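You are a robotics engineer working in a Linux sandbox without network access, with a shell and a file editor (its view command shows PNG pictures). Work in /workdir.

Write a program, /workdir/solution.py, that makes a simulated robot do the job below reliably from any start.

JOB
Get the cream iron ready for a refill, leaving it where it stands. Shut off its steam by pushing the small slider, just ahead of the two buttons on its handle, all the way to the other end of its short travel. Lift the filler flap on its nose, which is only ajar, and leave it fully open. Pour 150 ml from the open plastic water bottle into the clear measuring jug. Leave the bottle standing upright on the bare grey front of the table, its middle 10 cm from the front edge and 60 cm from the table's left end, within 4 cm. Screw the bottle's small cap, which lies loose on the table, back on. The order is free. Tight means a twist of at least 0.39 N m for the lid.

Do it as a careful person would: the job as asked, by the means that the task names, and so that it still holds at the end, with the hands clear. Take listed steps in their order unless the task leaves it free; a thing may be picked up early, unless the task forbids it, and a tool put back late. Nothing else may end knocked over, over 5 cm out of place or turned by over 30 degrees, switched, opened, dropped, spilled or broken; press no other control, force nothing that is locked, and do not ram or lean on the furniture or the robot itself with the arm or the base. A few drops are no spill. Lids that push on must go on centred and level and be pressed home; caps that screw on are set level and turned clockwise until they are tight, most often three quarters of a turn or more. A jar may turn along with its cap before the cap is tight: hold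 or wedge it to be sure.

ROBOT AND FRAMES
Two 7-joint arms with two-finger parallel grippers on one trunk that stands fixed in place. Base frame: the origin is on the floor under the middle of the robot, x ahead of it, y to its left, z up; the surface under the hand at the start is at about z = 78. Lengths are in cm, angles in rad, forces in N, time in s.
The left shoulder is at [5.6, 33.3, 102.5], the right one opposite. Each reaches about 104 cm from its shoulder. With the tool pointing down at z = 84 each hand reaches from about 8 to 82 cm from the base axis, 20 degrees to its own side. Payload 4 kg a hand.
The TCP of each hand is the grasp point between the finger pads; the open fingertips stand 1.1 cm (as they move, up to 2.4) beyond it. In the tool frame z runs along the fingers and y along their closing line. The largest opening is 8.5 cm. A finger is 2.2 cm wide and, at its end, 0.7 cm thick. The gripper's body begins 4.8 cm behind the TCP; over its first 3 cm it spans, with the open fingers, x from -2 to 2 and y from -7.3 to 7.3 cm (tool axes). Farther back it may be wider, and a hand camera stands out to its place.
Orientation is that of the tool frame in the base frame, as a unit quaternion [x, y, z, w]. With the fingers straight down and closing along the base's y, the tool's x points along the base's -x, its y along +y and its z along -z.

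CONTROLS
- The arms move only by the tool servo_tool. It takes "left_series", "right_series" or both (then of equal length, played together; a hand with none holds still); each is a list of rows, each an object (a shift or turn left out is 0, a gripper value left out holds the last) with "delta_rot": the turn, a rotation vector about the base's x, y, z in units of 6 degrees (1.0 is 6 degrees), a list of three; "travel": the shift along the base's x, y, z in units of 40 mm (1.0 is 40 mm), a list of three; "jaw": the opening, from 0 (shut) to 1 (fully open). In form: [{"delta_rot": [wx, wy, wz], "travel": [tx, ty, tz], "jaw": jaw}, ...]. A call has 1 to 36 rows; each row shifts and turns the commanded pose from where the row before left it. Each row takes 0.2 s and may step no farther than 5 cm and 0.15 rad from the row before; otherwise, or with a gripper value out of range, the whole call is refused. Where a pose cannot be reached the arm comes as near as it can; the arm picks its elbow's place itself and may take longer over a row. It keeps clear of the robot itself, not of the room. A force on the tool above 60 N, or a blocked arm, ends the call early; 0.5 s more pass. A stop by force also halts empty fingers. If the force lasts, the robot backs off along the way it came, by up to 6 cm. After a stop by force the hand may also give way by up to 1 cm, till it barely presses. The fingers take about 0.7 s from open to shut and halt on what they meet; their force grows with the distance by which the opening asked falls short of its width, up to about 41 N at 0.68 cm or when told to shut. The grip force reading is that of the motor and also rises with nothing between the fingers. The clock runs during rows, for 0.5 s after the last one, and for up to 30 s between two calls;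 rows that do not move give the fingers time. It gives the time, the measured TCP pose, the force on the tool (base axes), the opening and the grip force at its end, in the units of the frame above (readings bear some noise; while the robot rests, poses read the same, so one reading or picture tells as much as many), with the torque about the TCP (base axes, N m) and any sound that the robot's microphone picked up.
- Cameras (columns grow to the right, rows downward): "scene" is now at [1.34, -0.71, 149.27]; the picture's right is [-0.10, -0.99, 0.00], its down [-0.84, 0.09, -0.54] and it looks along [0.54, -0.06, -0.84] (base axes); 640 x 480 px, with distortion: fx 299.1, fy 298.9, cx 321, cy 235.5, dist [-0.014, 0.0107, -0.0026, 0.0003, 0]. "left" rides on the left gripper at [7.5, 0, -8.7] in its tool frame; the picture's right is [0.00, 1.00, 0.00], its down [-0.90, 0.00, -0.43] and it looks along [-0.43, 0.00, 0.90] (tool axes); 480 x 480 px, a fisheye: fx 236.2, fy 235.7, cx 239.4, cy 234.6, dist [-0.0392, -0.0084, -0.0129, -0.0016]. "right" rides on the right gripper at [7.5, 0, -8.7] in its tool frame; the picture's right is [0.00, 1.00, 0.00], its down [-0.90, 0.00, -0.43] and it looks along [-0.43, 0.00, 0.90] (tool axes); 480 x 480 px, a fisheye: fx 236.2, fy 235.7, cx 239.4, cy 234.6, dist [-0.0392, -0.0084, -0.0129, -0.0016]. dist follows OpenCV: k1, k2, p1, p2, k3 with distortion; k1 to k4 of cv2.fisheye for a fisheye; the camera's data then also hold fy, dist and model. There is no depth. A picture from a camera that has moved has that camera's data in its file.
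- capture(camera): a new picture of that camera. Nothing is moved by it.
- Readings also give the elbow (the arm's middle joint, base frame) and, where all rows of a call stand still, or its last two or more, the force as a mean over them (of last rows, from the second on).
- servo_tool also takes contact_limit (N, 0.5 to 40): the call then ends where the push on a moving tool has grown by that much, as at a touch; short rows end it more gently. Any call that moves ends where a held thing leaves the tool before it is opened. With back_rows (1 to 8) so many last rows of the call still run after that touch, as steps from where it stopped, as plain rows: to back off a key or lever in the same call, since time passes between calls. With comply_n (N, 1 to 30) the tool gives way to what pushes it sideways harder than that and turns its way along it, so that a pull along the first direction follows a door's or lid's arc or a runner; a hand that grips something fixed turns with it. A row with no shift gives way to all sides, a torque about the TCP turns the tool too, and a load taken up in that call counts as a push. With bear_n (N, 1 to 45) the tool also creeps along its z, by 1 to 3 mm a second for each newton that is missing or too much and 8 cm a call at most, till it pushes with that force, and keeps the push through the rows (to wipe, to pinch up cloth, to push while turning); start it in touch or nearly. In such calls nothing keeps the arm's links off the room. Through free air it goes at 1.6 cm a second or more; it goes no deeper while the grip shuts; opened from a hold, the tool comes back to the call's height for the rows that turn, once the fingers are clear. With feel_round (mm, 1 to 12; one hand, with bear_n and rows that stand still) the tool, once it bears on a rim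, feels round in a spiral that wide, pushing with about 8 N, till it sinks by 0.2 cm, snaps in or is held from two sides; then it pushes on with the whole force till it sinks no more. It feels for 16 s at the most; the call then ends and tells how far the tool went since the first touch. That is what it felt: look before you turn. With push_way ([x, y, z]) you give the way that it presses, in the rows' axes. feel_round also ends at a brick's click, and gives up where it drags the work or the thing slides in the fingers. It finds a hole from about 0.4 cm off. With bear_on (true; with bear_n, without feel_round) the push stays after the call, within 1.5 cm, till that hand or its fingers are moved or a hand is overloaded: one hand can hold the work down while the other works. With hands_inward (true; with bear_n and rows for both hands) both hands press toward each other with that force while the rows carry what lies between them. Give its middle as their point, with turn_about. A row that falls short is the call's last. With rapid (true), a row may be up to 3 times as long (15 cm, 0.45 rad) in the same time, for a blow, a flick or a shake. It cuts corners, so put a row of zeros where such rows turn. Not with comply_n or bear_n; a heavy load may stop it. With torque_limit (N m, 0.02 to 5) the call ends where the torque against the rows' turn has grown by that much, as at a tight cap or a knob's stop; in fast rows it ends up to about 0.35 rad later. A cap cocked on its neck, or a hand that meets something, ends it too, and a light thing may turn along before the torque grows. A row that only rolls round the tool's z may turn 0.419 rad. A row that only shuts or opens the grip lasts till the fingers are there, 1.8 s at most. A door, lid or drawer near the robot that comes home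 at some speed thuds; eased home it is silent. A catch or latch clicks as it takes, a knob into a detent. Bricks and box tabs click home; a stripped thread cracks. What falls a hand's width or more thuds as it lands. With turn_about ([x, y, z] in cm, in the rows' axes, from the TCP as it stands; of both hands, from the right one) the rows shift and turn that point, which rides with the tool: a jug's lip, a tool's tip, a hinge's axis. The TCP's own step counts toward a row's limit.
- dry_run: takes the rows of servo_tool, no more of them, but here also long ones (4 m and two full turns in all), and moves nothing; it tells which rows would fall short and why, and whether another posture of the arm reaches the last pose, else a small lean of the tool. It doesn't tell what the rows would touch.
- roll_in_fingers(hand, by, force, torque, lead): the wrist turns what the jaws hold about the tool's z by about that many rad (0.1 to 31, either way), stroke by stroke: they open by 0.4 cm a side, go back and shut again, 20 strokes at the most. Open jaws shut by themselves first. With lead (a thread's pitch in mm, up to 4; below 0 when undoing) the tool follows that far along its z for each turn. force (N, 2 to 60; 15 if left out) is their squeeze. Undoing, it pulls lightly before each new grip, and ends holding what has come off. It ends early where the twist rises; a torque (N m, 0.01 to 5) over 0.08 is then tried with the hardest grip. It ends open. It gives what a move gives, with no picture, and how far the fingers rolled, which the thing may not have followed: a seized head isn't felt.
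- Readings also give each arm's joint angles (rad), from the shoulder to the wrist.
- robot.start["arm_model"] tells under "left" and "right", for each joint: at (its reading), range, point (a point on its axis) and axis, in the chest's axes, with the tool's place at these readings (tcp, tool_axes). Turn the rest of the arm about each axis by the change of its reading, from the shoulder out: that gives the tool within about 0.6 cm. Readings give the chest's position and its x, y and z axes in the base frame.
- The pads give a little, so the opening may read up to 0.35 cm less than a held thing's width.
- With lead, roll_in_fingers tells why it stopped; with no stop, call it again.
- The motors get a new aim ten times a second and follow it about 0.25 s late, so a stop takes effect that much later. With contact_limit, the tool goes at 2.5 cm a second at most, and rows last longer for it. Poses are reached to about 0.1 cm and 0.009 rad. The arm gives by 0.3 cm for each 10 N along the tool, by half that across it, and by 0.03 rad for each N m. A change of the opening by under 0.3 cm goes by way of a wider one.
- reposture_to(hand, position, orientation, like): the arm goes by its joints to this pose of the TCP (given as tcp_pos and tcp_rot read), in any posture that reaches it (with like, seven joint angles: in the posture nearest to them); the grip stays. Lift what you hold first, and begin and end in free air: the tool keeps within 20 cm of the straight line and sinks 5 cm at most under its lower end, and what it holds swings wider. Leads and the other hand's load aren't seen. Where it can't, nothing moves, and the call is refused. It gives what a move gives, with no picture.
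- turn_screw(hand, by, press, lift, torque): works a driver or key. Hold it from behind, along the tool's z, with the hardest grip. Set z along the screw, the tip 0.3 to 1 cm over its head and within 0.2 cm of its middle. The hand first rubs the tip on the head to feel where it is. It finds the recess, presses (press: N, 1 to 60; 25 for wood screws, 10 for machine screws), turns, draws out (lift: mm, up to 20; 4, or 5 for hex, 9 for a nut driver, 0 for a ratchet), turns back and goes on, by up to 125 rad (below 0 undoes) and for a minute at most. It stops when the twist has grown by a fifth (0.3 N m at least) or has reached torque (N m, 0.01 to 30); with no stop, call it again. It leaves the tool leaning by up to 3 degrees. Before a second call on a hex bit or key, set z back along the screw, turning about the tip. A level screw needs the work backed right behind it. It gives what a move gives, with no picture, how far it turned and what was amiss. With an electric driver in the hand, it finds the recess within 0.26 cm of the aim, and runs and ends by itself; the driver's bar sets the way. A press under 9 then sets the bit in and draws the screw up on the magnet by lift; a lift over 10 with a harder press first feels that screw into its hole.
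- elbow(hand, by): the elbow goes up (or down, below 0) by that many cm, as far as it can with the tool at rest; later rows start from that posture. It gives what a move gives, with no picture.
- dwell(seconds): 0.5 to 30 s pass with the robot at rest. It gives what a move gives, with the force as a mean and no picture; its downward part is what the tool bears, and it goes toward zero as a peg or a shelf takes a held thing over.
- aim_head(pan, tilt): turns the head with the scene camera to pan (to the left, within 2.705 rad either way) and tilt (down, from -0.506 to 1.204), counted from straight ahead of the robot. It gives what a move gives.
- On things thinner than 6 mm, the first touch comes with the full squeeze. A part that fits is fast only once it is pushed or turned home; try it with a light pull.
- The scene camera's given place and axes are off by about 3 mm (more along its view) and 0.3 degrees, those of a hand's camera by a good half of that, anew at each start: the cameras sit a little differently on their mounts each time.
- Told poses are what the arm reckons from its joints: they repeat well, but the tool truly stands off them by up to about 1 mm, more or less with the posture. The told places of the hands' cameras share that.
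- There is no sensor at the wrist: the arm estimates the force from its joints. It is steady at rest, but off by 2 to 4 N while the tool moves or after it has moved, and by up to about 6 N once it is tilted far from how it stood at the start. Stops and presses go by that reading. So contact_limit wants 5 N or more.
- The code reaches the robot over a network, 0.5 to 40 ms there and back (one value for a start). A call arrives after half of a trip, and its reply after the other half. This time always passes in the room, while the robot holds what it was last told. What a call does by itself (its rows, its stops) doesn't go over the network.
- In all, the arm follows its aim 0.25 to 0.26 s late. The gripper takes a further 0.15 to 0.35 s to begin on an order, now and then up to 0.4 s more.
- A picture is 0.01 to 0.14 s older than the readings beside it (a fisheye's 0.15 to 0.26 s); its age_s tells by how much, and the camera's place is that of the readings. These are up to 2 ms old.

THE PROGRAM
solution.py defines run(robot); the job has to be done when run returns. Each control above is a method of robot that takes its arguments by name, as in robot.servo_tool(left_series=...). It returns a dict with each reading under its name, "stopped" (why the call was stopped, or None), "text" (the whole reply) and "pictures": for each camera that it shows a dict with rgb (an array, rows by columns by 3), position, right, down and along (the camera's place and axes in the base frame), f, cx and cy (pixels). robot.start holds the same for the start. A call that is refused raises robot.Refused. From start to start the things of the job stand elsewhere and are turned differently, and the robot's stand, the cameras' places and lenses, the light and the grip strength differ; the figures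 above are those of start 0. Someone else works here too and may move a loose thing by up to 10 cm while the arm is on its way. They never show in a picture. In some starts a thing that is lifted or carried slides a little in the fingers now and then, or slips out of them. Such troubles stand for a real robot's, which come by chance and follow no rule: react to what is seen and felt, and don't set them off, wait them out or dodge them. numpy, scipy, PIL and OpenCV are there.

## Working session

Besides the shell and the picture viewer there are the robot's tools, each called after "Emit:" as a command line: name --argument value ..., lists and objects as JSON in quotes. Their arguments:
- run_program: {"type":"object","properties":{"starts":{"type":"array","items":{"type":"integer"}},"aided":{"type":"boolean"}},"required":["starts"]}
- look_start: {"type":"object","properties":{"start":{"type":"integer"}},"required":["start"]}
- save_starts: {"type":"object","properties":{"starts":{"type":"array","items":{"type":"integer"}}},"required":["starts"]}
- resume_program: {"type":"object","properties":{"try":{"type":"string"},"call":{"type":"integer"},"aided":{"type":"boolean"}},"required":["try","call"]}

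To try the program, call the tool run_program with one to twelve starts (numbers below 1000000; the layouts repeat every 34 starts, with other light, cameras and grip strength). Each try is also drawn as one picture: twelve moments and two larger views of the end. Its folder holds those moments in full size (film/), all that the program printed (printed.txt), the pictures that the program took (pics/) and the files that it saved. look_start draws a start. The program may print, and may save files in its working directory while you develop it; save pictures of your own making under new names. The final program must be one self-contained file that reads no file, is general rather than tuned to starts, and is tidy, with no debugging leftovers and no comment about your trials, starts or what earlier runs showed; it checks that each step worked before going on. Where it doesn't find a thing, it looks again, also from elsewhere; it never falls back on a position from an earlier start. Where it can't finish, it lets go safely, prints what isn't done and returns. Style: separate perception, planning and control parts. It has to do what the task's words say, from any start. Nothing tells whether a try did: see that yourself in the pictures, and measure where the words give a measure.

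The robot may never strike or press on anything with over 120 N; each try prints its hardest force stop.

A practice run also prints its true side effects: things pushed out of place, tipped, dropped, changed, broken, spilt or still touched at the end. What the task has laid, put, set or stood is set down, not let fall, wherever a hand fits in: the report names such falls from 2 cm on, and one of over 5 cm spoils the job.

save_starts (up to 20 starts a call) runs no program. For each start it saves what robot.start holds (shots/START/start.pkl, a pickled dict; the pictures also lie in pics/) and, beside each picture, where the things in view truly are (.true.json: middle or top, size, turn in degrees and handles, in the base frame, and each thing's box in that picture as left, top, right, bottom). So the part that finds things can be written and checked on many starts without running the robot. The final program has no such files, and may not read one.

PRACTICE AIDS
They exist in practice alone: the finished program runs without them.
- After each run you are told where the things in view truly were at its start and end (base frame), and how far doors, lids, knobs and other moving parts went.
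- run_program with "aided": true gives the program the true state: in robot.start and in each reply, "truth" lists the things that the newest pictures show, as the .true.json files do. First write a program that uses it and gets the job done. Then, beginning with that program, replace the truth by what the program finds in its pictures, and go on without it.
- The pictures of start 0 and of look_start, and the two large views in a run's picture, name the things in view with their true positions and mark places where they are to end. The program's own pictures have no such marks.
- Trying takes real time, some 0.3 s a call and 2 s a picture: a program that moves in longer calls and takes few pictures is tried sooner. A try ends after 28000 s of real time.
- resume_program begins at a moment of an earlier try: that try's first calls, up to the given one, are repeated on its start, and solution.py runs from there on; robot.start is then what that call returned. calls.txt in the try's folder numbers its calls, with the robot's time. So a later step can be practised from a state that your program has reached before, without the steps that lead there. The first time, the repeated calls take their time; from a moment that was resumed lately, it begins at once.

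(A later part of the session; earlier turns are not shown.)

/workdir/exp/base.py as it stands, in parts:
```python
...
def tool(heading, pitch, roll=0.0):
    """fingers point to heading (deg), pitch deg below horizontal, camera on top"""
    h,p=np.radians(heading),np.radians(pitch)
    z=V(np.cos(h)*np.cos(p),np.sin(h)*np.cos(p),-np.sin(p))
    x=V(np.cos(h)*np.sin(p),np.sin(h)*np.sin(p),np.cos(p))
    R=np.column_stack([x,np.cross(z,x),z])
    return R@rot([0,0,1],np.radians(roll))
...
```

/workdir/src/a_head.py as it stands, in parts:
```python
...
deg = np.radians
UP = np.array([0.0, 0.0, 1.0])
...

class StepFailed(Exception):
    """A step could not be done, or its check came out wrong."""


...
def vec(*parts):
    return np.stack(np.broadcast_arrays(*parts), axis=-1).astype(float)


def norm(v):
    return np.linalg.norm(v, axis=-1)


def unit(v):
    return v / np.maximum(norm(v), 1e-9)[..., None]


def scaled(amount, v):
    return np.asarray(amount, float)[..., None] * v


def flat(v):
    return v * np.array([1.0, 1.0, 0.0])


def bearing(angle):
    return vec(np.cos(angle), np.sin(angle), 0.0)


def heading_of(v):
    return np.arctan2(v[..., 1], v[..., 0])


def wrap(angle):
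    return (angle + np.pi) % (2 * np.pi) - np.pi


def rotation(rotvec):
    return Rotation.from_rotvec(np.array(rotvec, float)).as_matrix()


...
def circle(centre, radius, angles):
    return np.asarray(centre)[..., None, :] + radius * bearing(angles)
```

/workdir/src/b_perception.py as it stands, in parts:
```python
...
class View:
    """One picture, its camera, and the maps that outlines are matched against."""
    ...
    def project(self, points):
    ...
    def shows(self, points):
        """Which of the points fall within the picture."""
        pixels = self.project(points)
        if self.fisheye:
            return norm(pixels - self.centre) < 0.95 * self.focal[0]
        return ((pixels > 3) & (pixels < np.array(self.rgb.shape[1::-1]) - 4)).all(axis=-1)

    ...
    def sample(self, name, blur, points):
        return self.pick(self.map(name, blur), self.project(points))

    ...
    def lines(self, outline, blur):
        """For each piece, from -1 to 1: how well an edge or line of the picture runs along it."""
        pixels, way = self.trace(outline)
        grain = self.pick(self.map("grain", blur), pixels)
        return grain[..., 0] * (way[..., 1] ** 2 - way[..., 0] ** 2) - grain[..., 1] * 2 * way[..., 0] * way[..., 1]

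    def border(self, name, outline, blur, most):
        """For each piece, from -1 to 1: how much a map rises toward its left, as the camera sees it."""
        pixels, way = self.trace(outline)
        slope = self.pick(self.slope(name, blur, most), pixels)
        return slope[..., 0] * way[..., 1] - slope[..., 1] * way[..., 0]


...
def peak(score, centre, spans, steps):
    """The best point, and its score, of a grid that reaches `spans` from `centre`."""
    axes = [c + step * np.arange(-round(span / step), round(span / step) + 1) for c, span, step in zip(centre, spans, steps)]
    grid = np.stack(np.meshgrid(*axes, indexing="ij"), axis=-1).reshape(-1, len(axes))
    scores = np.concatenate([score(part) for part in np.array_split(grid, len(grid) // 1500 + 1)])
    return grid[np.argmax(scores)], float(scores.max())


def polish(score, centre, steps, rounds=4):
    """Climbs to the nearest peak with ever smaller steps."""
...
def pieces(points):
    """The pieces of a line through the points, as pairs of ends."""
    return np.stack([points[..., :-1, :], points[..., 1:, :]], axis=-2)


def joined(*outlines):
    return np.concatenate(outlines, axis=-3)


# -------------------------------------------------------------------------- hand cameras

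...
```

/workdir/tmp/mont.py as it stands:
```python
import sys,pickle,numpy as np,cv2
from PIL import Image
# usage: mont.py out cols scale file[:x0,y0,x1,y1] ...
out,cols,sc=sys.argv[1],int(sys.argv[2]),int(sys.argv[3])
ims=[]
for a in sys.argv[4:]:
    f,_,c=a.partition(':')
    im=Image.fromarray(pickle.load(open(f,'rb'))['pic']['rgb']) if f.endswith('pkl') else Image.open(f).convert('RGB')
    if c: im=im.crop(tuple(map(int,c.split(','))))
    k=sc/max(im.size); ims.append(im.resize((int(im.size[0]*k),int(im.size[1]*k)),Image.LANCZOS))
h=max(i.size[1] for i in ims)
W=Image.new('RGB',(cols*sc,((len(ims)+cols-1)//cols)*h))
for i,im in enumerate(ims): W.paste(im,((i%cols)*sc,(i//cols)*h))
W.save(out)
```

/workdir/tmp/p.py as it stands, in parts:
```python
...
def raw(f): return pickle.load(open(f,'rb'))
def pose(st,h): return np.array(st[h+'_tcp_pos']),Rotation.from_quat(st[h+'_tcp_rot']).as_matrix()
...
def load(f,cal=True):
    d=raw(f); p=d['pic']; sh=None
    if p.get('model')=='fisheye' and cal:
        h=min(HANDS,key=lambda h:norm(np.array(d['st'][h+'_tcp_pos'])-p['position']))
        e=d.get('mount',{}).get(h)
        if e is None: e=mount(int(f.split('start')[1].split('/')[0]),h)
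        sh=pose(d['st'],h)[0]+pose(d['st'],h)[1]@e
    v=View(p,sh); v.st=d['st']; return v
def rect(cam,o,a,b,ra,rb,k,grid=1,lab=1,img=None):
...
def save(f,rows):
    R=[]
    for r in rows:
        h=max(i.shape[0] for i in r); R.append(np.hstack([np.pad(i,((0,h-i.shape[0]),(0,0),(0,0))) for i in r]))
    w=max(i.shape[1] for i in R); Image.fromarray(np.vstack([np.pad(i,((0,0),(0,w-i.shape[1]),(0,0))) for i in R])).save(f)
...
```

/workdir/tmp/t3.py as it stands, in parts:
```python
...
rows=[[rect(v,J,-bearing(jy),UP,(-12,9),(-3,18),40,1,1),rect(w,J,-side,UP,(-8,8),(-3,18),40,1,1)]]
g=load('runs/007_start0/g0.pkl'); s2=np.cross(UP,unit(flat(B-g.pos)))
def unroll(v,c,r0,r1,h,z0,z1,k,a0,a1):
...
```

View /workdir/tmp/a.png

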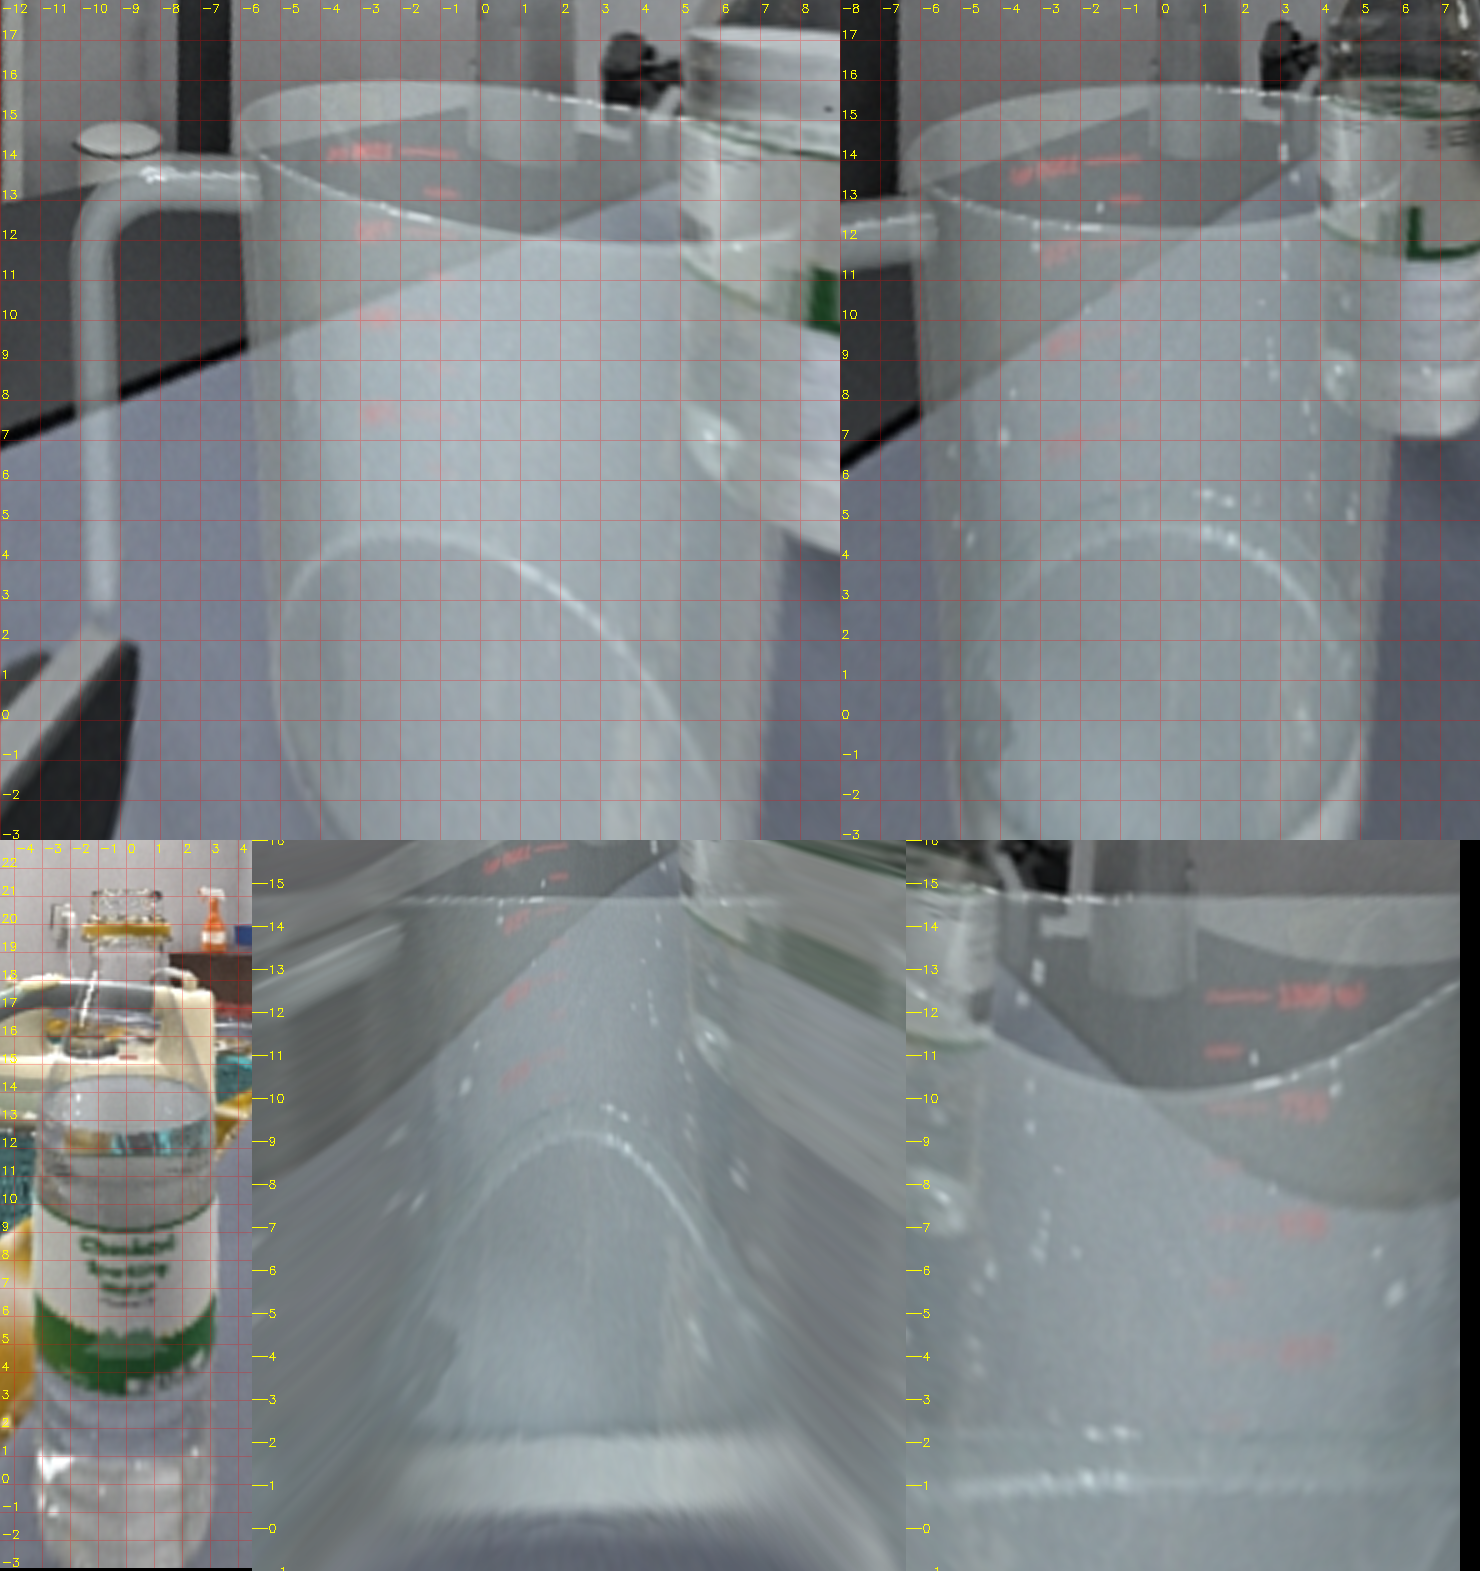

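```bash
cd /workdir && python3 - <<'E'
s=open('src/b_perception.py').read()
a=s.index('# -------------------------------------------------------------------------- hand cameras')
s=s[:a]+'''def arc(view, foot, radius, height, start, end, count):
    """Part of a level circle over `foot`; its angles count from the side that faces the camera."""
    facing = heading_of(view.pos - foot)[..., None]
    return pieces(circle(foot + height * UP, radius, facing + np.linspace(start, end, count + 1)))


def flanks(view, foot, low, high, count):
    """Both sides of an upright round body between two (radius, height) pairs, with the body to their left."""
    radii, heights = np.linspace(low, high, count + 1).T
    away = view.pos - foot
    reach = norm(flat(away))[..., None] + 1e-6
    taper = (high[0] - low[0]) / (high[1] - low[1])
    swing = np.arccos(np.clip((radii + taper * (away[..., 2:] - heights)) / reach, -1, 1))
    right, left = (foot[..., None, :] + scaled(radii, bearing(heading_of(away)[..., None] + side * swing))
                   + scaled(heights, UP) for side in (1, -1))
    return joined(pieces(right), pieces(left[..., ::-1, :]))


def placed(shape, origin, heading):
    """A shape given in a thing's own axes, for each place and heading of the thing."""
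    points = origin[..., None, :] + shape.reshape(-1, 3) @ np.swapaxes(rotation(scaled(heading, UP)), -1, -2)
    return points.reshape(origin.shape[:-1] + shape.shape)


def on_table(xy):
    return vec(xy[..., 0], xy[..., 1], TABLE_TOP)


def search_table(score, area, step=1.0):
    """The best place, and its score, within an area (centre, spans); `score` takes feet and a blur."""
    spot, _ = peak(lambda xy: score(on_table(xy), 2.0), area[0][:2], area[1], [step] * 2)
    spot, _ = peak(lambda xy: score(on_table(xy), 1.0), spot, [1.5 * step] * 2, [step / 4] * 2)
    spot, best = polish(lambda xy: score(on_table(xy), 1.0), spot, [step / 8] * 2, 2)
    return on_table(spot), best


# ----------------------------------------------------------------------------- hand cameras

# The holes in the links of the fully open fingers, in the tool frame.
FINGER_HOLES = np.array([(1.9, side * y, z) for side in (-1, 1) for y, z in ((3.024, -5.857), (2.451, -6.527))])


def find_mount(view, tcp, tool):
    """Where a hand's camera truly sits in its tool frame, from the holes in the open fingers; or None."""
    def score(mounts):
        return view.sample("spots", 2.2, view.pos + (FINGER_HOLES - mounts[:, None]) @ tool.T).mean(axis=1)
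    mount, _ = peak(score, (view.pos - tcp) @ tool, [0.84] * 3, [0.07] * 3)
    mount, best = polish(score, mount, [0.03] * 3, 2)
    return mount if best > 0.09 else None


# ------------------------------------------------------------------------------------ table

@dataclass
class Table:
    corner: np.ndarray    # front left corner of the top
    heading: float        # from the front edge toward the back

    def spot(self, back, right):
        return self.corner + back * bearing(self.heading) + right * bearing(self.heading - np.pi / 2)

    def front_area(self):
        return self.spot(19, TABLE_LENGTH / 2), (19, TABLE_LENGTH / 2)


def find_table(views):
    """The table from its front edge and left end, which part its bluish grey from the room; or None."""
    def fit(shape):
        def score(choices):
            edge = placed(shape, on_table(choices), choices[:, 2])
            total = 0.0
            for view in views:
                seen = view.shows(edge[..., 0, :])
                match = view.lines(edge, 1.2) - view.border("yellow", edge, 1.5, 0.04)
                total = total + np.maximum((match * seen).sum(axis=1) / (seen.sum(axis=1) + 10), 0) ** 0.5
            return total / len(views)
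        return score

    front = pieces(vec(0, np.linspace(50, -50, 51), 0))
    (x, _, heading), front_score = peak(fit(front), [30, 0, 0], [20, 0, 0.16], [0.25, 1, 0.008])
    end = pieces(vec(np.linspace(30, 1, 30), 0, 0))

    def end_score(lefts):
        corners = vec(x, 0, 0) + lefts * bearing(heading + np.pi / 2)
        return fit(end)(vec(corners[:, 0], corners[:, 1], heading))
    left, left_score = peak(end_score, [65], [35], [0.2])
    if min(front_score, left_score) < 0.35:
        return None
    return Table(on_table(vec(x, 0, 0) + left * bearing(heading + np.pi / 2)), heading)


# ----------------------------------------------------------------------- bottle, jug and cap

def find_bottle(views, area):
    """The foot of the standing bottle, or None."""
    def score(feet, blur):
        total = 0.0
        for view in views:
            body = flanks(view, feet, (BOTTLE_RADIUS, 1), (BOTTLE_RADIUS, 13), 6)
            label = joined(*(arc(view, feet, BOTTLE_RADIUS, height, -1.3, 1.3, 5) for height in LABEL))
            ring = arc(view, feet, RING_RADIUS, RING_HEIGHT, -np.pi, np.pi, 8)[..., 0, :]
            around = arc(view, feet, RING_RADIUS + 1.2, RING_HEIGHT - 1, -np.pi, np.pi, 8)[..., 0, :]
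            gold = view.sample("yellow", blur / 2, ring).mean(axis=1) - view.sample("yellow", blur / 2, around).mean(axis=1)
            total = total + (view.lines(body, blur).mean(axis=1) + view.lines(label, blur).mean(axis=1)
                             + np.clip(4 * gold, -0.3, 0.6))
        return total / len(views)
    foot, best = search_table(score, area)
    return foot, best


def find_jug(views, area):
    """The foot of the jug, or None."""
    def score(feet, blur):
        total = 0.0
        for view in views:
            outline = joined(arc(view, feet, JUG_RIM[0] - 0.1, JUG_RIM[1], -np.pi, np.pi, 20),
                             arc(view, feet, *JUG_BASE, -np.pi, np.pi, 16), flanks(view, feet, JUG_BASE, JUG_RIM, 6))
            total = total + view.lines(outline, blur).mean(axis=1)
        return total / len(views)
    foot, best = search_table(score, area)
    return foot, best


def find_handle(views, foot):
    """The way that the jug's handle points, or None."""
    def score(headings):
        feet = np.tile(foot, (len(headings), 1))
        return sum(view.lines(placed(JUG_HANDLE, feet, headings[:, 0]), 1.5).mean(axis=1) for view in views) / len(views)
    heading, best = peak(score, [0], [np.pi], [0.03])
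    return heading[0], best


def cap_match(view, feet, blur):
    """How well a yellow cap that stands on each of the feet fits the picture."""
    outline = joined(arc(view, feet, CAP_RADIUS, 0.0, -1.4, 1.4, 8), flanks(view, feet, (CAP_RADIUS, 0), (CAP_RADIUS, CAP_HEIGHT), 1),
                     arc(view, feet, CAP_RADIUS, CAP_HEIGHT, 1.6, 2 * np.pi - 1.6, 9))
    return view.border("yellow", outline, blur, 0.5).mean(axis=-1)


def find_cap(views, area):
    """The foot of the cap on the table, or None."""
    def score(feet, blur):
        return sum(cap_match(view, feet, blur) for view in views) / len(views)
    foot, best = search_table(score, area, 0.6)
    return foot, best
'''
open('src/b_perception.py','w').write(s)
s=open('src/a_head.py').read()
s=s.replace('''

class StepFailed''','''
# The things' measures. Heights count from a thing's foot.
TABLE_TOP, TABLE_LENGTH, TABLE_DEPTH = 78.0, 130.0, 89.0
BOTTLE_RADIUS, BOTTLE_HEIGHT, LABEL = 3.2, 21.3, (5.8, 11.0)
RING_RADIUS, RING_HEIGHT = 1.57, 20.0       # the yellow ring on the bottle's neck
CAP_RADIUS, CAP_HEIGHT = 1.6, 1.3
JUG_BASE, JUG_RIM = (4.9, 0.5), (6.0, 14.5)  # radius and height


class StepFailed''')
open('src/a_head.py','w').write(s)
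s=open('src/b_perception.py').read()
s=s.replace('''def find_bottle(''','''JUG_HANDLE = pieces(np.array([(6.5, 0, 13.3), (7.5, 0, 13.3), (8.5, 0, 13.2), (9.3, 0, 12.6)]
                             + [(9.6, 0, z) for z in np.linspace(11.5, 3, 7)]))


def find_bottle(''')
open('src/b_perception.py','w').write(s)
E
cat >> tmp/p.py <<'E'
def truth_of(s):
    T={}
    for c in('left','right','scene'): T.update({t['name']:t for t in json.load(open(f'/workdir/shots/{s}/pics/000_{c}.true.json'))['things']})
    off=np.array(T['bare front of the table']['top'])-vec(37,-6,78); jy=deg(T['measuring jug']['yaw']); fz=lambda n: flat(np.array(T[n]['centre']))+78*UP
    return dict(corner=vec(22,60,78)+off,bottle=fz('water bottle'),jug=fz('measuring jug')-1.5*bearing(jy),handle=jy,cap=vec(34,22,78)+off,slider=vec(75.1,2.02,91.5)+off)
E
cat > tmp/t4.py <<'E'
exec(open('/workdir/tmp/p.py').read())
def test(s,V):
    T=truth_of(s); t=time.time(); tb=find_table(V); t1=time.time()
    ar=Table(T['corner'],0).front_area()
    b,bs=find_bottle(V,ar); t2=time.time(); j,js=find_jug(V,ar); h,hs=find_handle(V,j); t3=time.time(); c,cs=find_cap(V,ar); t4=time.time()
    print(s,'T',None if tb is None else ((tb.corner-T['corner'])[:2],round(tb.heading,3)),'B',(b-T['bottle'])[:2],round(bs,2),'J',(j-T['jug'])[:2],round(js,2),round(float(np.degrees(wrap(h-T['handle'])))),round(hs,2),'C',(c-T['cap'])[:2],round(cs,2),np.diff([t,t1,t2,t3,t4]).round(1))
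for r,s in(('008_start1',1),('008_start4',4)): test(s,[load(f'runs/{r}/{f}.pkl') for f in('s0','pl','pr')])
for s in range(34):
    st=raw(f'shots/{s}/start.pkl'); test(s,[View(st['pictures']['scene'])])
E
python3 tmp/t4.py
```

```text
1 T (array([0.25, 0.2 ]), np.float64(0.0)) B [0.29 0.25] 1.9 J [0.57 0.36] 0.67 6 0.44 C [0.44 0.26] 0.6 [0.7 0.4 0.3 0.3]
4 T (array([ 0. , -0.4]), np.float64(0.0)) B [0.16 0.31] 1.79 J [-0.06  0.19] 0.66 6 0.41 C [-0.09  0.07] 0.62 [0.6 0.3 0.3 0.3]
0 T (array([-0.5, -0.2]), np.float64(0.0)) B [-0.65  0.01] 2.02 J [-0.16  0.38] 0.73 7 0.66 C [-0.09  0.15] 0.7 [0.2 0.1 0.1 0.1]
1 T (array([0.25, 0.  ]), np.float64(0.0)) B [0.54 0.12] 2.04 J [1.01 0.3 ] 0.78 9 0.63 C [0.81 0.19] 0.7 [0.2 0.1 0.1 0.1]
2 T (array([ 0.23, -0.  ]), np.float64(-0.008)) B [ 0.25 -0.14] 1.86 J [ 0.12 -0.35] 0.64 -150 0.42 C [ 0.36 -0.07] 0.63 [0.2 0.1 0.1 0.1]
3 T (array([-0.5,  0.4]), np.float64(0.0)) B [-0.25  0.17] 1.98 J [-0.04  0.21] 0.66 -9 0.78 C [-0.01  0.41] 0.61 [0.2 0.1 0.1 0.1]
4 T (array([-0.75, -0.6 ]), np.float64(0.0)) B [-1.27  0.31] 2.1 J [-0.37  0.63] 0.82 -8 0.36 C [-0.54  0.11] 0.7 [0.2 0.1 0.1 0.1]
5 T (array([-1.73, -0.  ]), np.float64(0.008)) B [-0.97  0.06] 2.05 J [-0.12 -0.34] 0.75 6 0.48 C [-0.69  0.15] 0.62 [0.2 0.1 0.1 0.1]
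6 T (array([-0.5, -0.4]), np.float64(0.0)) B [2.51 0.65] 1.98 J [-0.    0.03] 0.77 6 0.44 C [-0.01 -0.19] 0.64 [0.2 0.1 0.1 0.1]
7 T (array([ 0. , -0.6]), np.float64(0.0)) B [ 0.09 -0.27] 1.9 J [0.44 0.03] 0.79 -9 0.61 C [ 0.21 -0.19] 0.69 [0.2 0.1 0.1 0.1]
8 T (array([-0.25,  0.6 ]), np.float64(0.0)) B [0.   0.53] 1.94 J [-0.28  0.7 ] 0.6 -9 0.4 C [0.14 0.6 ] 0.7 [0.2 0.1 0.1 0.1]
9 T (array([-0.25, -1.2 ]), np.float64(0.0)) B [-0.22 -0.46] 1.94 J [-0.22 -0.11] 0.54 -31 0.32 C [-0.01 -0.6 ] 0.71 [0.2 0.1 0.1 0.1]
10 T (array([ 0.27, -0.2 ]), np.float64(-0.008)) B [ 0.15 -0.25] 1.83 J [0.14 0.16] 0.8 9 0.64 C [ 0.33 -0.11] 0.61 [0.2 0.1 0.1 0.1]
11 T (array([-0.75,  0.  ]), np.float64(0.0)) B [-0.76 -0.07] 1.98 J [-0.29 -0.  ] 0.8 12 0.5 C [-0.2   0.15] 0.64 [0.2 0.1 0.1 0.1]
12 T (array([ 0.25, -0.2 ]), np.float64(0.0)) B [ 0.31 -0.12] 1.92 J [0.58 0.27] 0.87 -147 0.44 C [0.66 0.07] 0.64 [0.2 0.1 0.1 0.1]
13 T (array([-0.75,  0.4 ]), np.float64(0.0)) B [-0.87  0.42] 1.88 J [-0.21  0.49] 0.58 9 0.64 C [-0.35  0.37] 0.68 [0.2 0.1 0.1 0.1]
14 T (array([-0.24, -0.8 ]), np.float64(-0.008)) B [-0.49 -0.23] 1.83 J [-0.37 -0.54] 0.76 -4 0.49 C [-0.24 -0.45] 0.7 [0.2 0.1 0.1 0.1]
15 T (array([-0.27, -0.  ]), np.float64(-0.008)) B [-0.64 -0.03] 1.78 J [-0.65  0.41] 0.74 4 0.29 C [-0.27  0.04] 0.71 [0.2 0.1 0.1 0.1]
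16 T (array([-0.75, -0.6 ]), np.float64(0.0)) B [-0.42 -0.5 ] 1.86 J [-0.1  -0.06] 0.67 10 0.33 C [-0.05 -0.3 ] 0.66 [0.2 0.1 0.1 0.1]
17 T (array([-0.23, -0.6 ]), np.float64(-0.008)) B [-0.21 -0.31] 1.71 J [-0.19 -0.57] 0.66 133 0.36 C [-0.12 -0.41] 0.64 [0.2 0.1 0.2 0.1]
18 T (array([-0.5,  0.4]), np.float64(0.0)) B [-0.27  0.26] 2.08 J [-0.56  0.1 ] 0.58 3 0.44 C [0.06 0.34] 0.68 [0.3 0.2 0.1 0.1]
19 T (array([-0.02,  0.4 ]), np.float64(-0.008)) B [-0.4   0.14] 1.79 J [-0.38  0.1 ] 0.49 -7 0.49 C [0.14 0.34] 0.72 [0.2 0.1 0.1 0.1]
20 T (array([-0.5, -0.8]), np.float64(0.0)) B [-0.31 -0.1 ] 2.0 J [-0.   -0.14] 0.66 -9 0.81 C [-0.09 -0.34] 0.7 [0.2 0.1 0.1 0.1]
21 T (array([-0.75, -0.6 ]), np.float64(0.0)) B [-0.54 -0.48] 2.07 J [-0.46 -0.24] 0.72 10 0.74 C [-0.2  -0.34] 0.74 [0.2 0.1 0.1 0.1]
22 T (array([0.02, 0.6 ]), np.float64(-0.008)) B [-0.39  0.25] 1.94 J [0.09 0.32] 0.63 9 0.52 C [0.25 0.49] 0.72 [0.2 0.1 0.1 0.1]
23 T (array([-0.25, -0.2 ]), np.float64(0.0)) B [ 0.21 -0.12] 1.65 J [ 0.29 -0.07] 0.59 -10 0.55 C [ 0.4  -0.07] 0.64 [0.2 0.1 0.1 0.1]
24 T (array([-0.27,  0.4 ]), np.float64(-0.008)) B [-0.37 -0.07] 2.0 J [-0.68  0.15] 0.61 -5 0.33 C [-0.2   0.15] 0.65 [0.2 0.1 0.1 0.1]
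25 T (array([-0.25, -1.  ]), np.float64(0.0)) B [-0.24 -0.4 ] 2.01 J [0.27 0.05] 0.78 7 0.61 C [ 0.14 -0.38] 0.69 [0.2 0.1 0.1 0.1]
26 T (array([-1.19,  0.4 ]), np.float64(0.008)) B [0.23 0.26] 1.69 J [-0.01 -0.11] 0.69 38 0.66 C [0.21 0.3 ] 0.61 [0.2 0.1 0.1 0.1]
27 T (array([-0.75,  0.4 ]), np.float64(0.0)) B [-0.81 -0.07] 1.98 J [-0.38  0.34] 0.78 10 0.68 C [-0.31  0.22] 0.73 [0.3 0.1 0.1 0.1]
28 T (array([0. , 0.4]), np.float64(0.0)) B [0.05 0.24] 1.96 J [0.07 0.46] 0.77 -7 0.39 C [0.4  0.38] 0.7 [0.2 0.1 0.1 0.1]
29 T (array([-0.5,  0.4]), np.float64(0.0)) B [-0.02  0.35] 1.84 J [0.25 0.44] 0.74 5 0.67 C [0.14 0.49] 0.65 [0.2 0.1 0.1 0.1]
30 T (array([-0.5,  0. ]), np.float64(0.0)) B [-0.31  0.15] 1.94 J [-0.61  0.42] 0.69 8 0.33 C [-0.12  0.3 ] 0.67 [0.2 0.1 0.1 0.1]
31 T (array([-0.5, -1. ]), np.float64(0.0)) B [-0.54 -0.39] 2.02 J [-0.69  0.22] 0.54 108 0.39 C [-0.2  -0.38] 0.68 [0.2 0.2 0.1 0.1]
32 T (array([0.24, 0.8 ]), np.float64(-0.008)) B [0.28 0.38] 2.18 J [-0.17  0.57] 0.55 8 0.35 C [0.33 0.52] 0.7 [0.2 0.2 0.1 0.1]
33 T (array([-0.5,  0.2]), np.float64(0.0)) B [-0.41  0.11] 2.15 J [-0.08  0.55] 0.72 -9 0.65 C [-0.01  0.26] 0.71 [0.2 0.1 0.1 0.1]
```

```bash
cd /workdir && R=runs/008_start4; python3 tmp/mont.py tmp/a.png 4 450 $R/c0.pkl $R/c1.pkl $R/c2.pkl:140,200,340,400 $R/c3.pkl $R/c4.pkl:140,200,340,400 $R/c5.pkl:140,200,340,400 $R/c6.pkl $R/h0.pkl $R/h2.pkl $R/h3.pkl $R/h6.pkl $R/h7.pkl
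```

```text
(no output)
```

View /workdir/tmp/a.png

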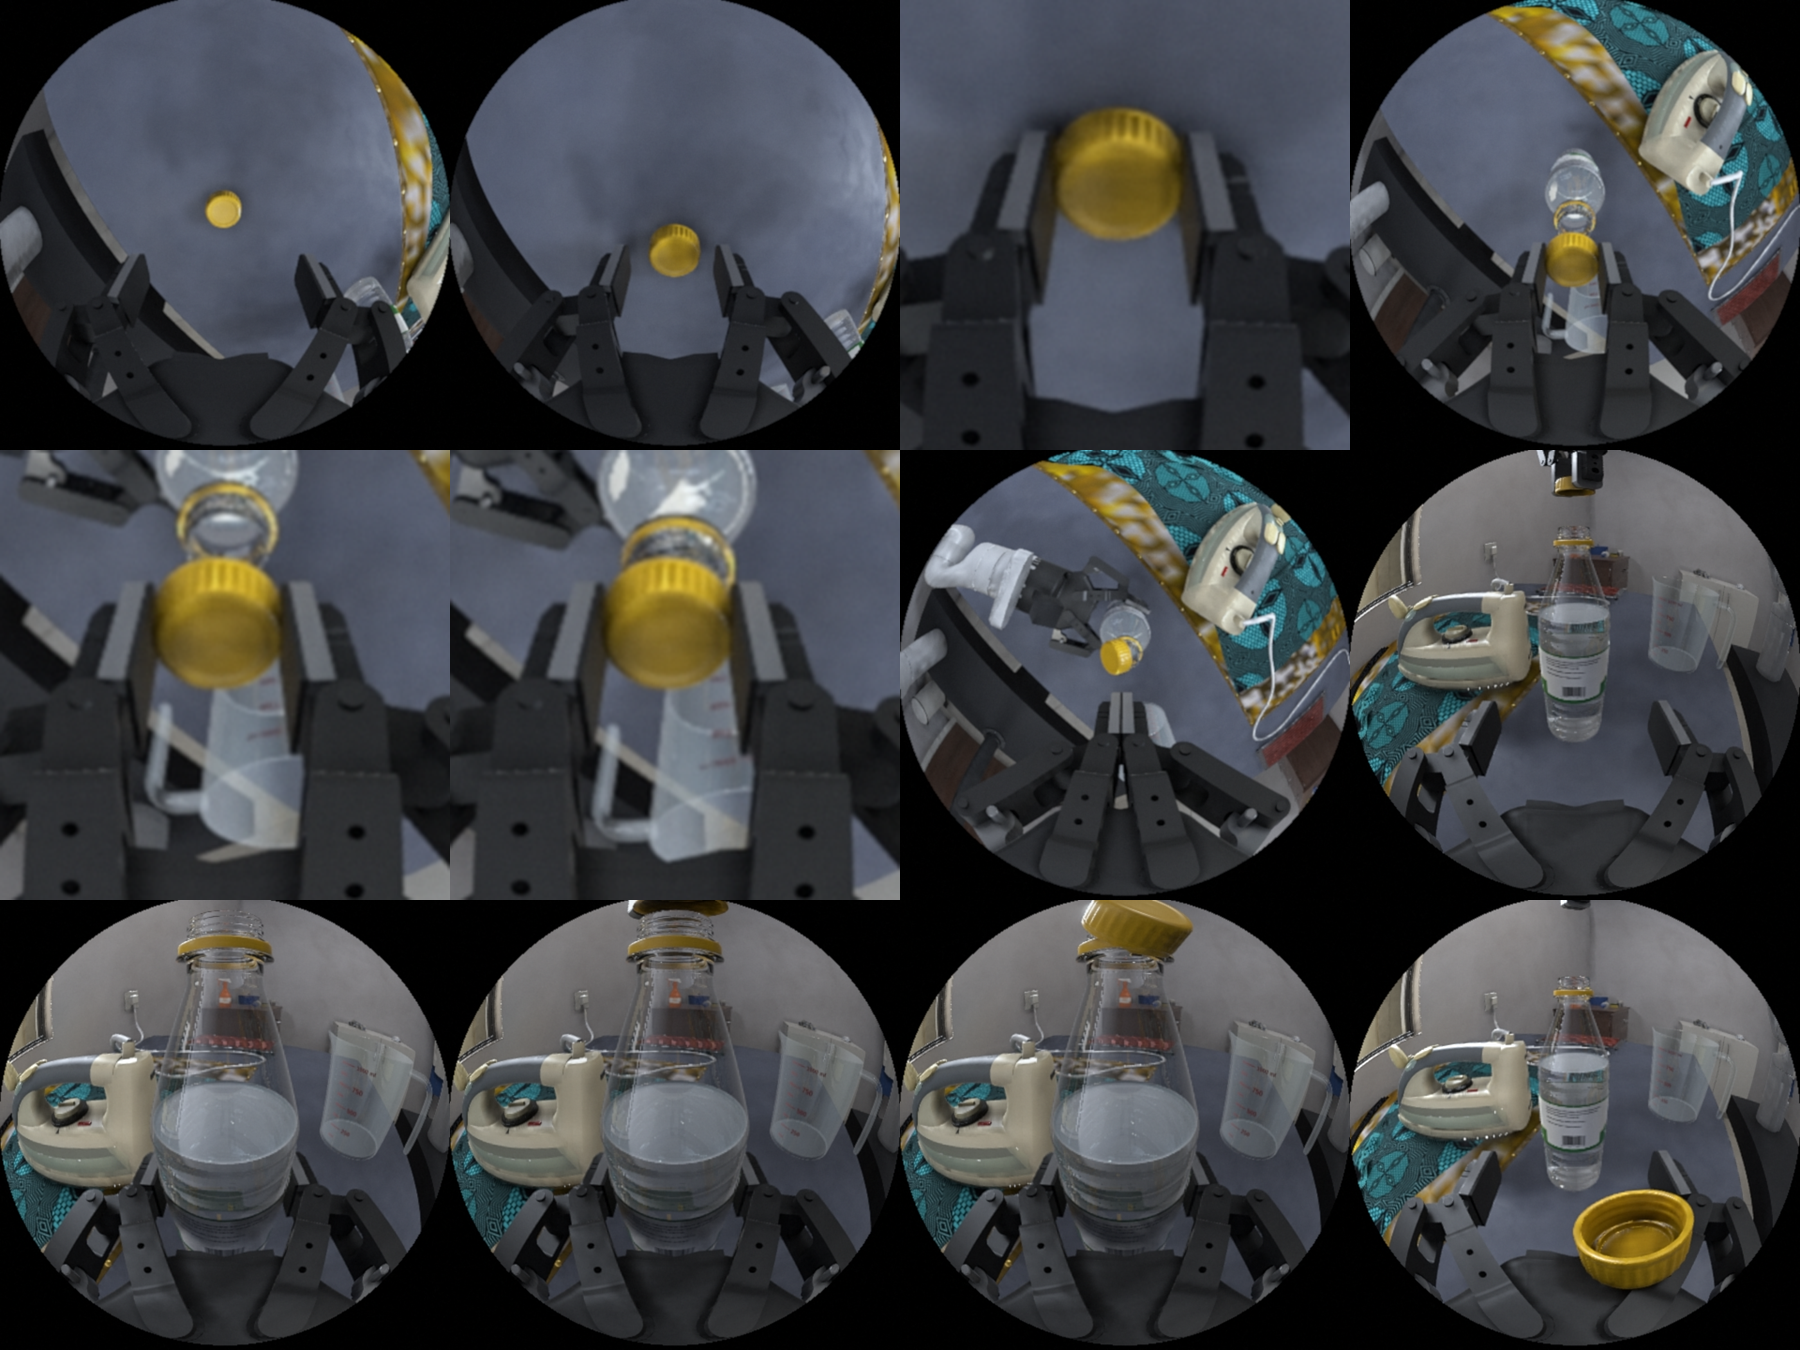

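```bash
cd /workdir && python3 tmp/mont.py tmp/a.png 3 600 runs/007_start0/l99.pkl:150,190,330,370 runs/007_start0/g3.pkl:150,190,330,370 runs/007_start0/l100.pkl:170,150,310,290 runs/007_start0/l82.pkl runs/008_start1/h2.pkl:150,190,330,370 runs/008_start4/h2.pkl:150,190,330,370
```

```text
(no output)
```

View /workdir/tmp/a.png

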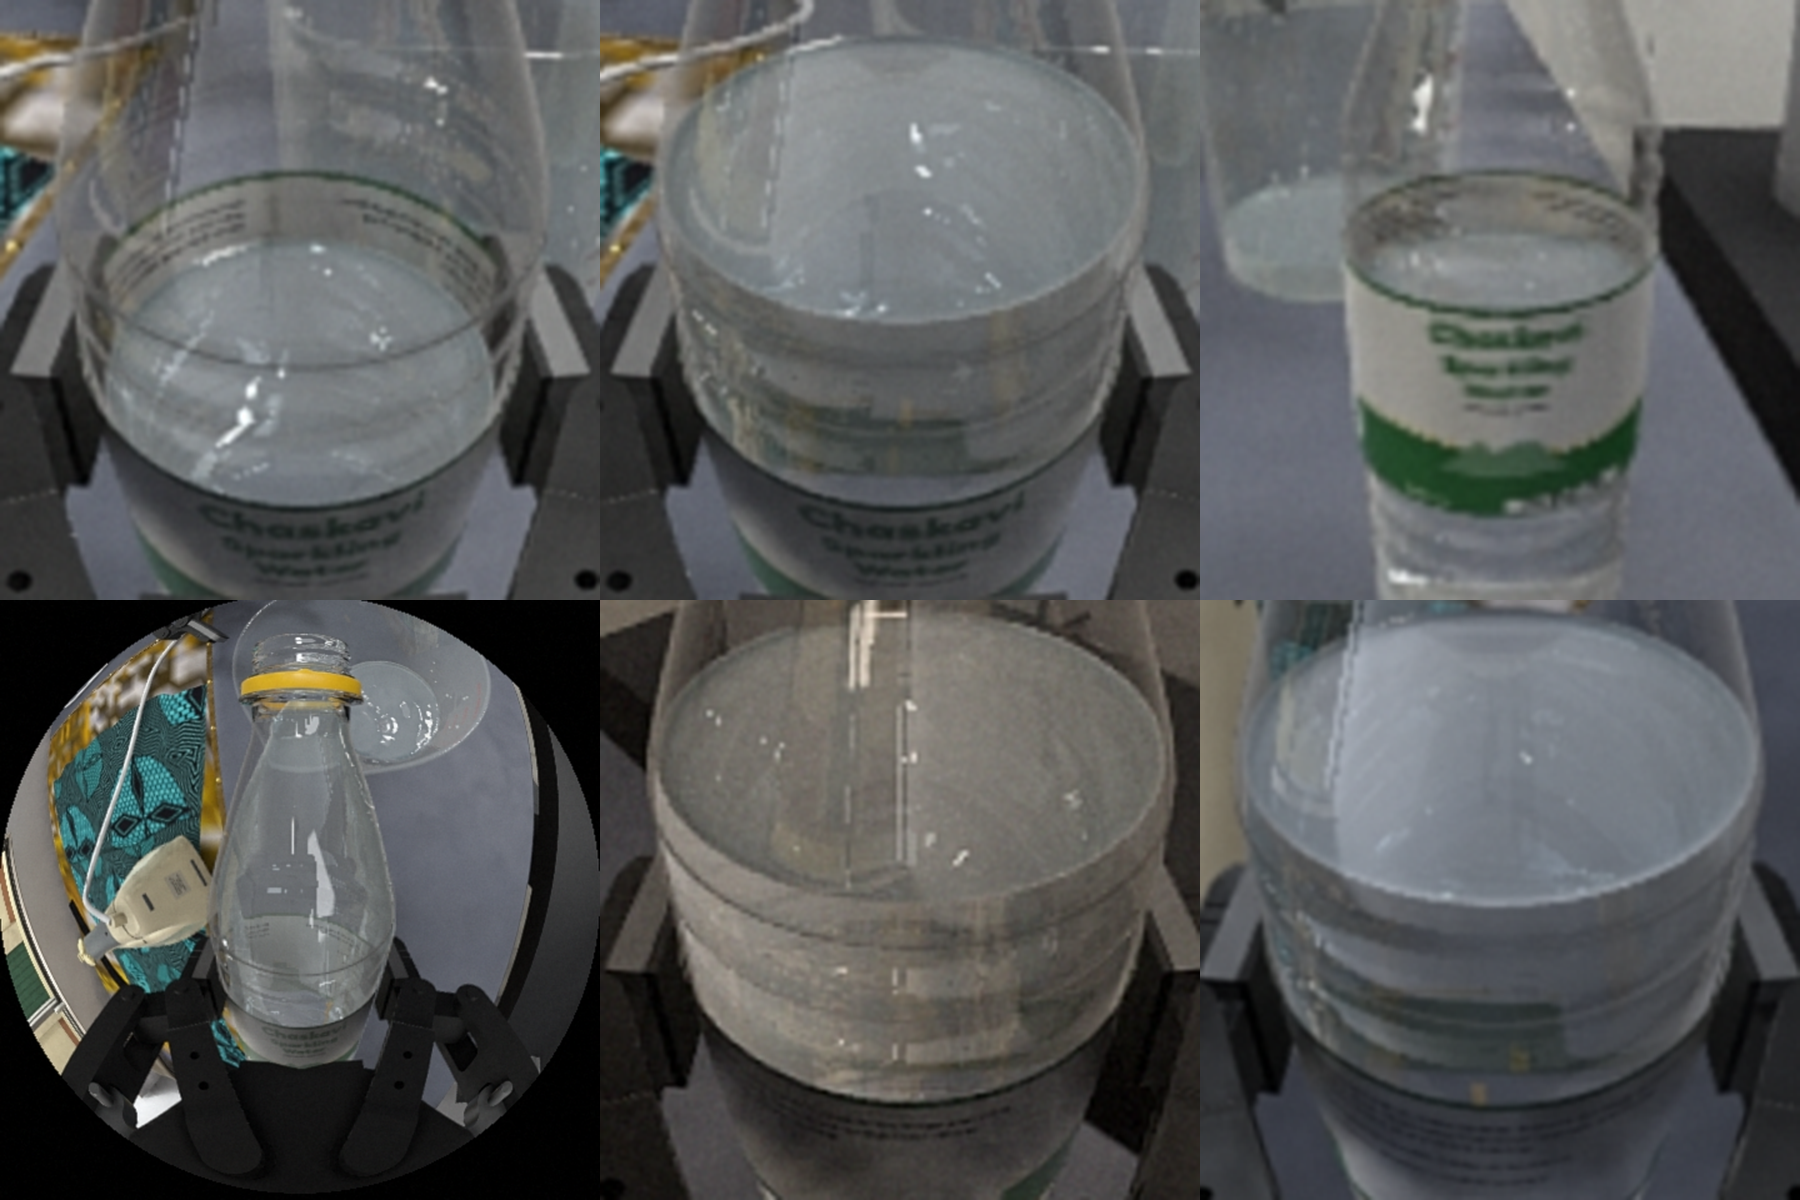

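```bash
cd /workdir && cat > tmp/t5.py <<'E'
exec(open('/workdir/tmp/p.py').read())
def band(v,feet,r,h0,h1,blur):
    o=joined(arc(v,feet,r,h0,-1.2,1.2,12),arc(v,feet,r,h1,1.2,-1.2,12),flanks(v,feet,(r,h0),(r,h1),1).repeat(3,axis=-3))
    return v.border('yellow',o,blur,0.3).mean(-1),o
rows=[]
for f,B in(('007_start0/g1',vec(48.9,26.8,78)),('007_start0/g2',vec(48.9,26.8,78)),('008_start1/h1',truth_of(1)['bottle']),('008_start4/h1',truth_of(4)['bottle']),('008_start4/h0',truth_of(4)['bottle'])):
    v=load(f'runs/{f}.pkl')
    sc=lambda c: np.array([band(v,B+vec(x[0],x[1],0),1.57,x[2],x[2]+x[3],1.0)[0] for x in c])
    c,b=polish(sc,[0,0,19.8,0.4],[0.1,0.1,0.1,0.05]); print(f,c,round(b,2),(B+vec(c[0],c[1],0)-pose(v.st,'left')[0])@pose(v.st,'left')[1], (vec(c[0],c[1],0))@pose(v.st,'left')[1])
def wall(v,foot,r,a0,a1,z0,z1,k=50):
    z=np.arange(z1,z0,-1/k); an=heading_of(v.pos-foot)+np.arange(a0,a1,1/k/r)
    X=foot+r*bearing(an)[None]+z[:,None,None]*UP
    im=np.clip(1.5*cv2.remap(v.rgb,v.project(X),None,cv2.INTER_CUBIC),0,255).astype(np.uint8)
    for q in np.arange(np.ceil(z0),z1,0.5): y=int((z1-q)*k); cv2.line(im,(0,y),(im.shape[1] if q%1==0 else 10,y),(255,255,0),1) if 0 else cv2.line(im,(0,y),(12,y),(255,255,0),1); cv2.putText(im,f'{q:g}',(14,y+4),0,0.35,(255,255,0),1)
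    return im
def inhand(f,h='left'):
    v=load(f); p,R=pose(v.st,h); g=load('runs/007_start0/g2.pkl'); p0,R0=pose(g.st,h)
    v.pos=p0+R0@((v.pos-p)@R); v.axes=R0@R.T@v.axes; return v
B=vec(48.9,26.8,78)
for f in('g2','g3','l99'):
    v=inhand(f'runs/007_start0/{f}.pkl')
    sc=lambda c: np.array([band(v,B+vec(x[0],x[1],0),1.57,x[2],x[2]+0.38,1.0)[0] for x in c]); c,b=polish(sc,[0,0,19.8],[0.1,0.1,0.1]); print(f,c,b)
    rows.append([wall(v,B,3.1,-1.1,1.1,7,15),wall(v,B,3.1,np.pi-1.7,np.pi+1.7,7,15)])
v=load('runs/007_start0/g0.pkl'); w=load('runs/007_start0/l100.pkl')
rows[0].append(wall(v,B,3.2,-1.3,1.3,0,16,25)); rows[0].append(wall(v,B,3.2,np.pi-1.3,np.pi+1.3,0,16,25))
G=vec(32,0,78); rows[1].append(wall(w,G,3.2,-1.3,1.3,0,16,25)); rows[1].append(wall(w,G,3.2,np.pi-1.3,np.pi+1.3,0,16,25))
w=load('runs/008_start4/h0.pkl'); rows[2].append(rect(w,truth_of(4)['bottle'],-np.cross(UP,unit(flat(truth_of(4)['bottle']-w.pos))),UP,(-4,4),(-2,22),17,1,2))
save('tmp/a.png',rows)
E
python3 tmp/t5.py
```

```text
007_start0/g1 [-0.05 -0.1  19.7   0.37] 0.69 [-9.95  0.09  1.4 ] [0.01 0.09 0.07]
007_start0/g2 [ 0.24 -0.47 19.75  0.39] 0.7 [-9.94  0.01  1.84] [0.07 0.01 0.53]
008_start1/h1 [-0.21  0.   19.42  0.59] 0.02 [-9.93  0.19  1.63] [0.02 0.15 0.15]
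008_start4/h1 [-0.14 -0.53 20.7   0.46] 0.04 [-9.89  0.39  1.78] [0.06 0.32 0.43]
008_start4/h0 [ 0.1  -0.05 19.94  0.39] 0.7 [-9.97 -0.17 12.43] [ 0.01 -0.07  0.08]
g2 [ 0.23 -0.45 19.75] 0.6965224747686477
g3 [ 0.24 -0.49 19.76] 0.6966694912279583
l99 [ 0.21 -0.46 19.75] 0.7052253837915661
```

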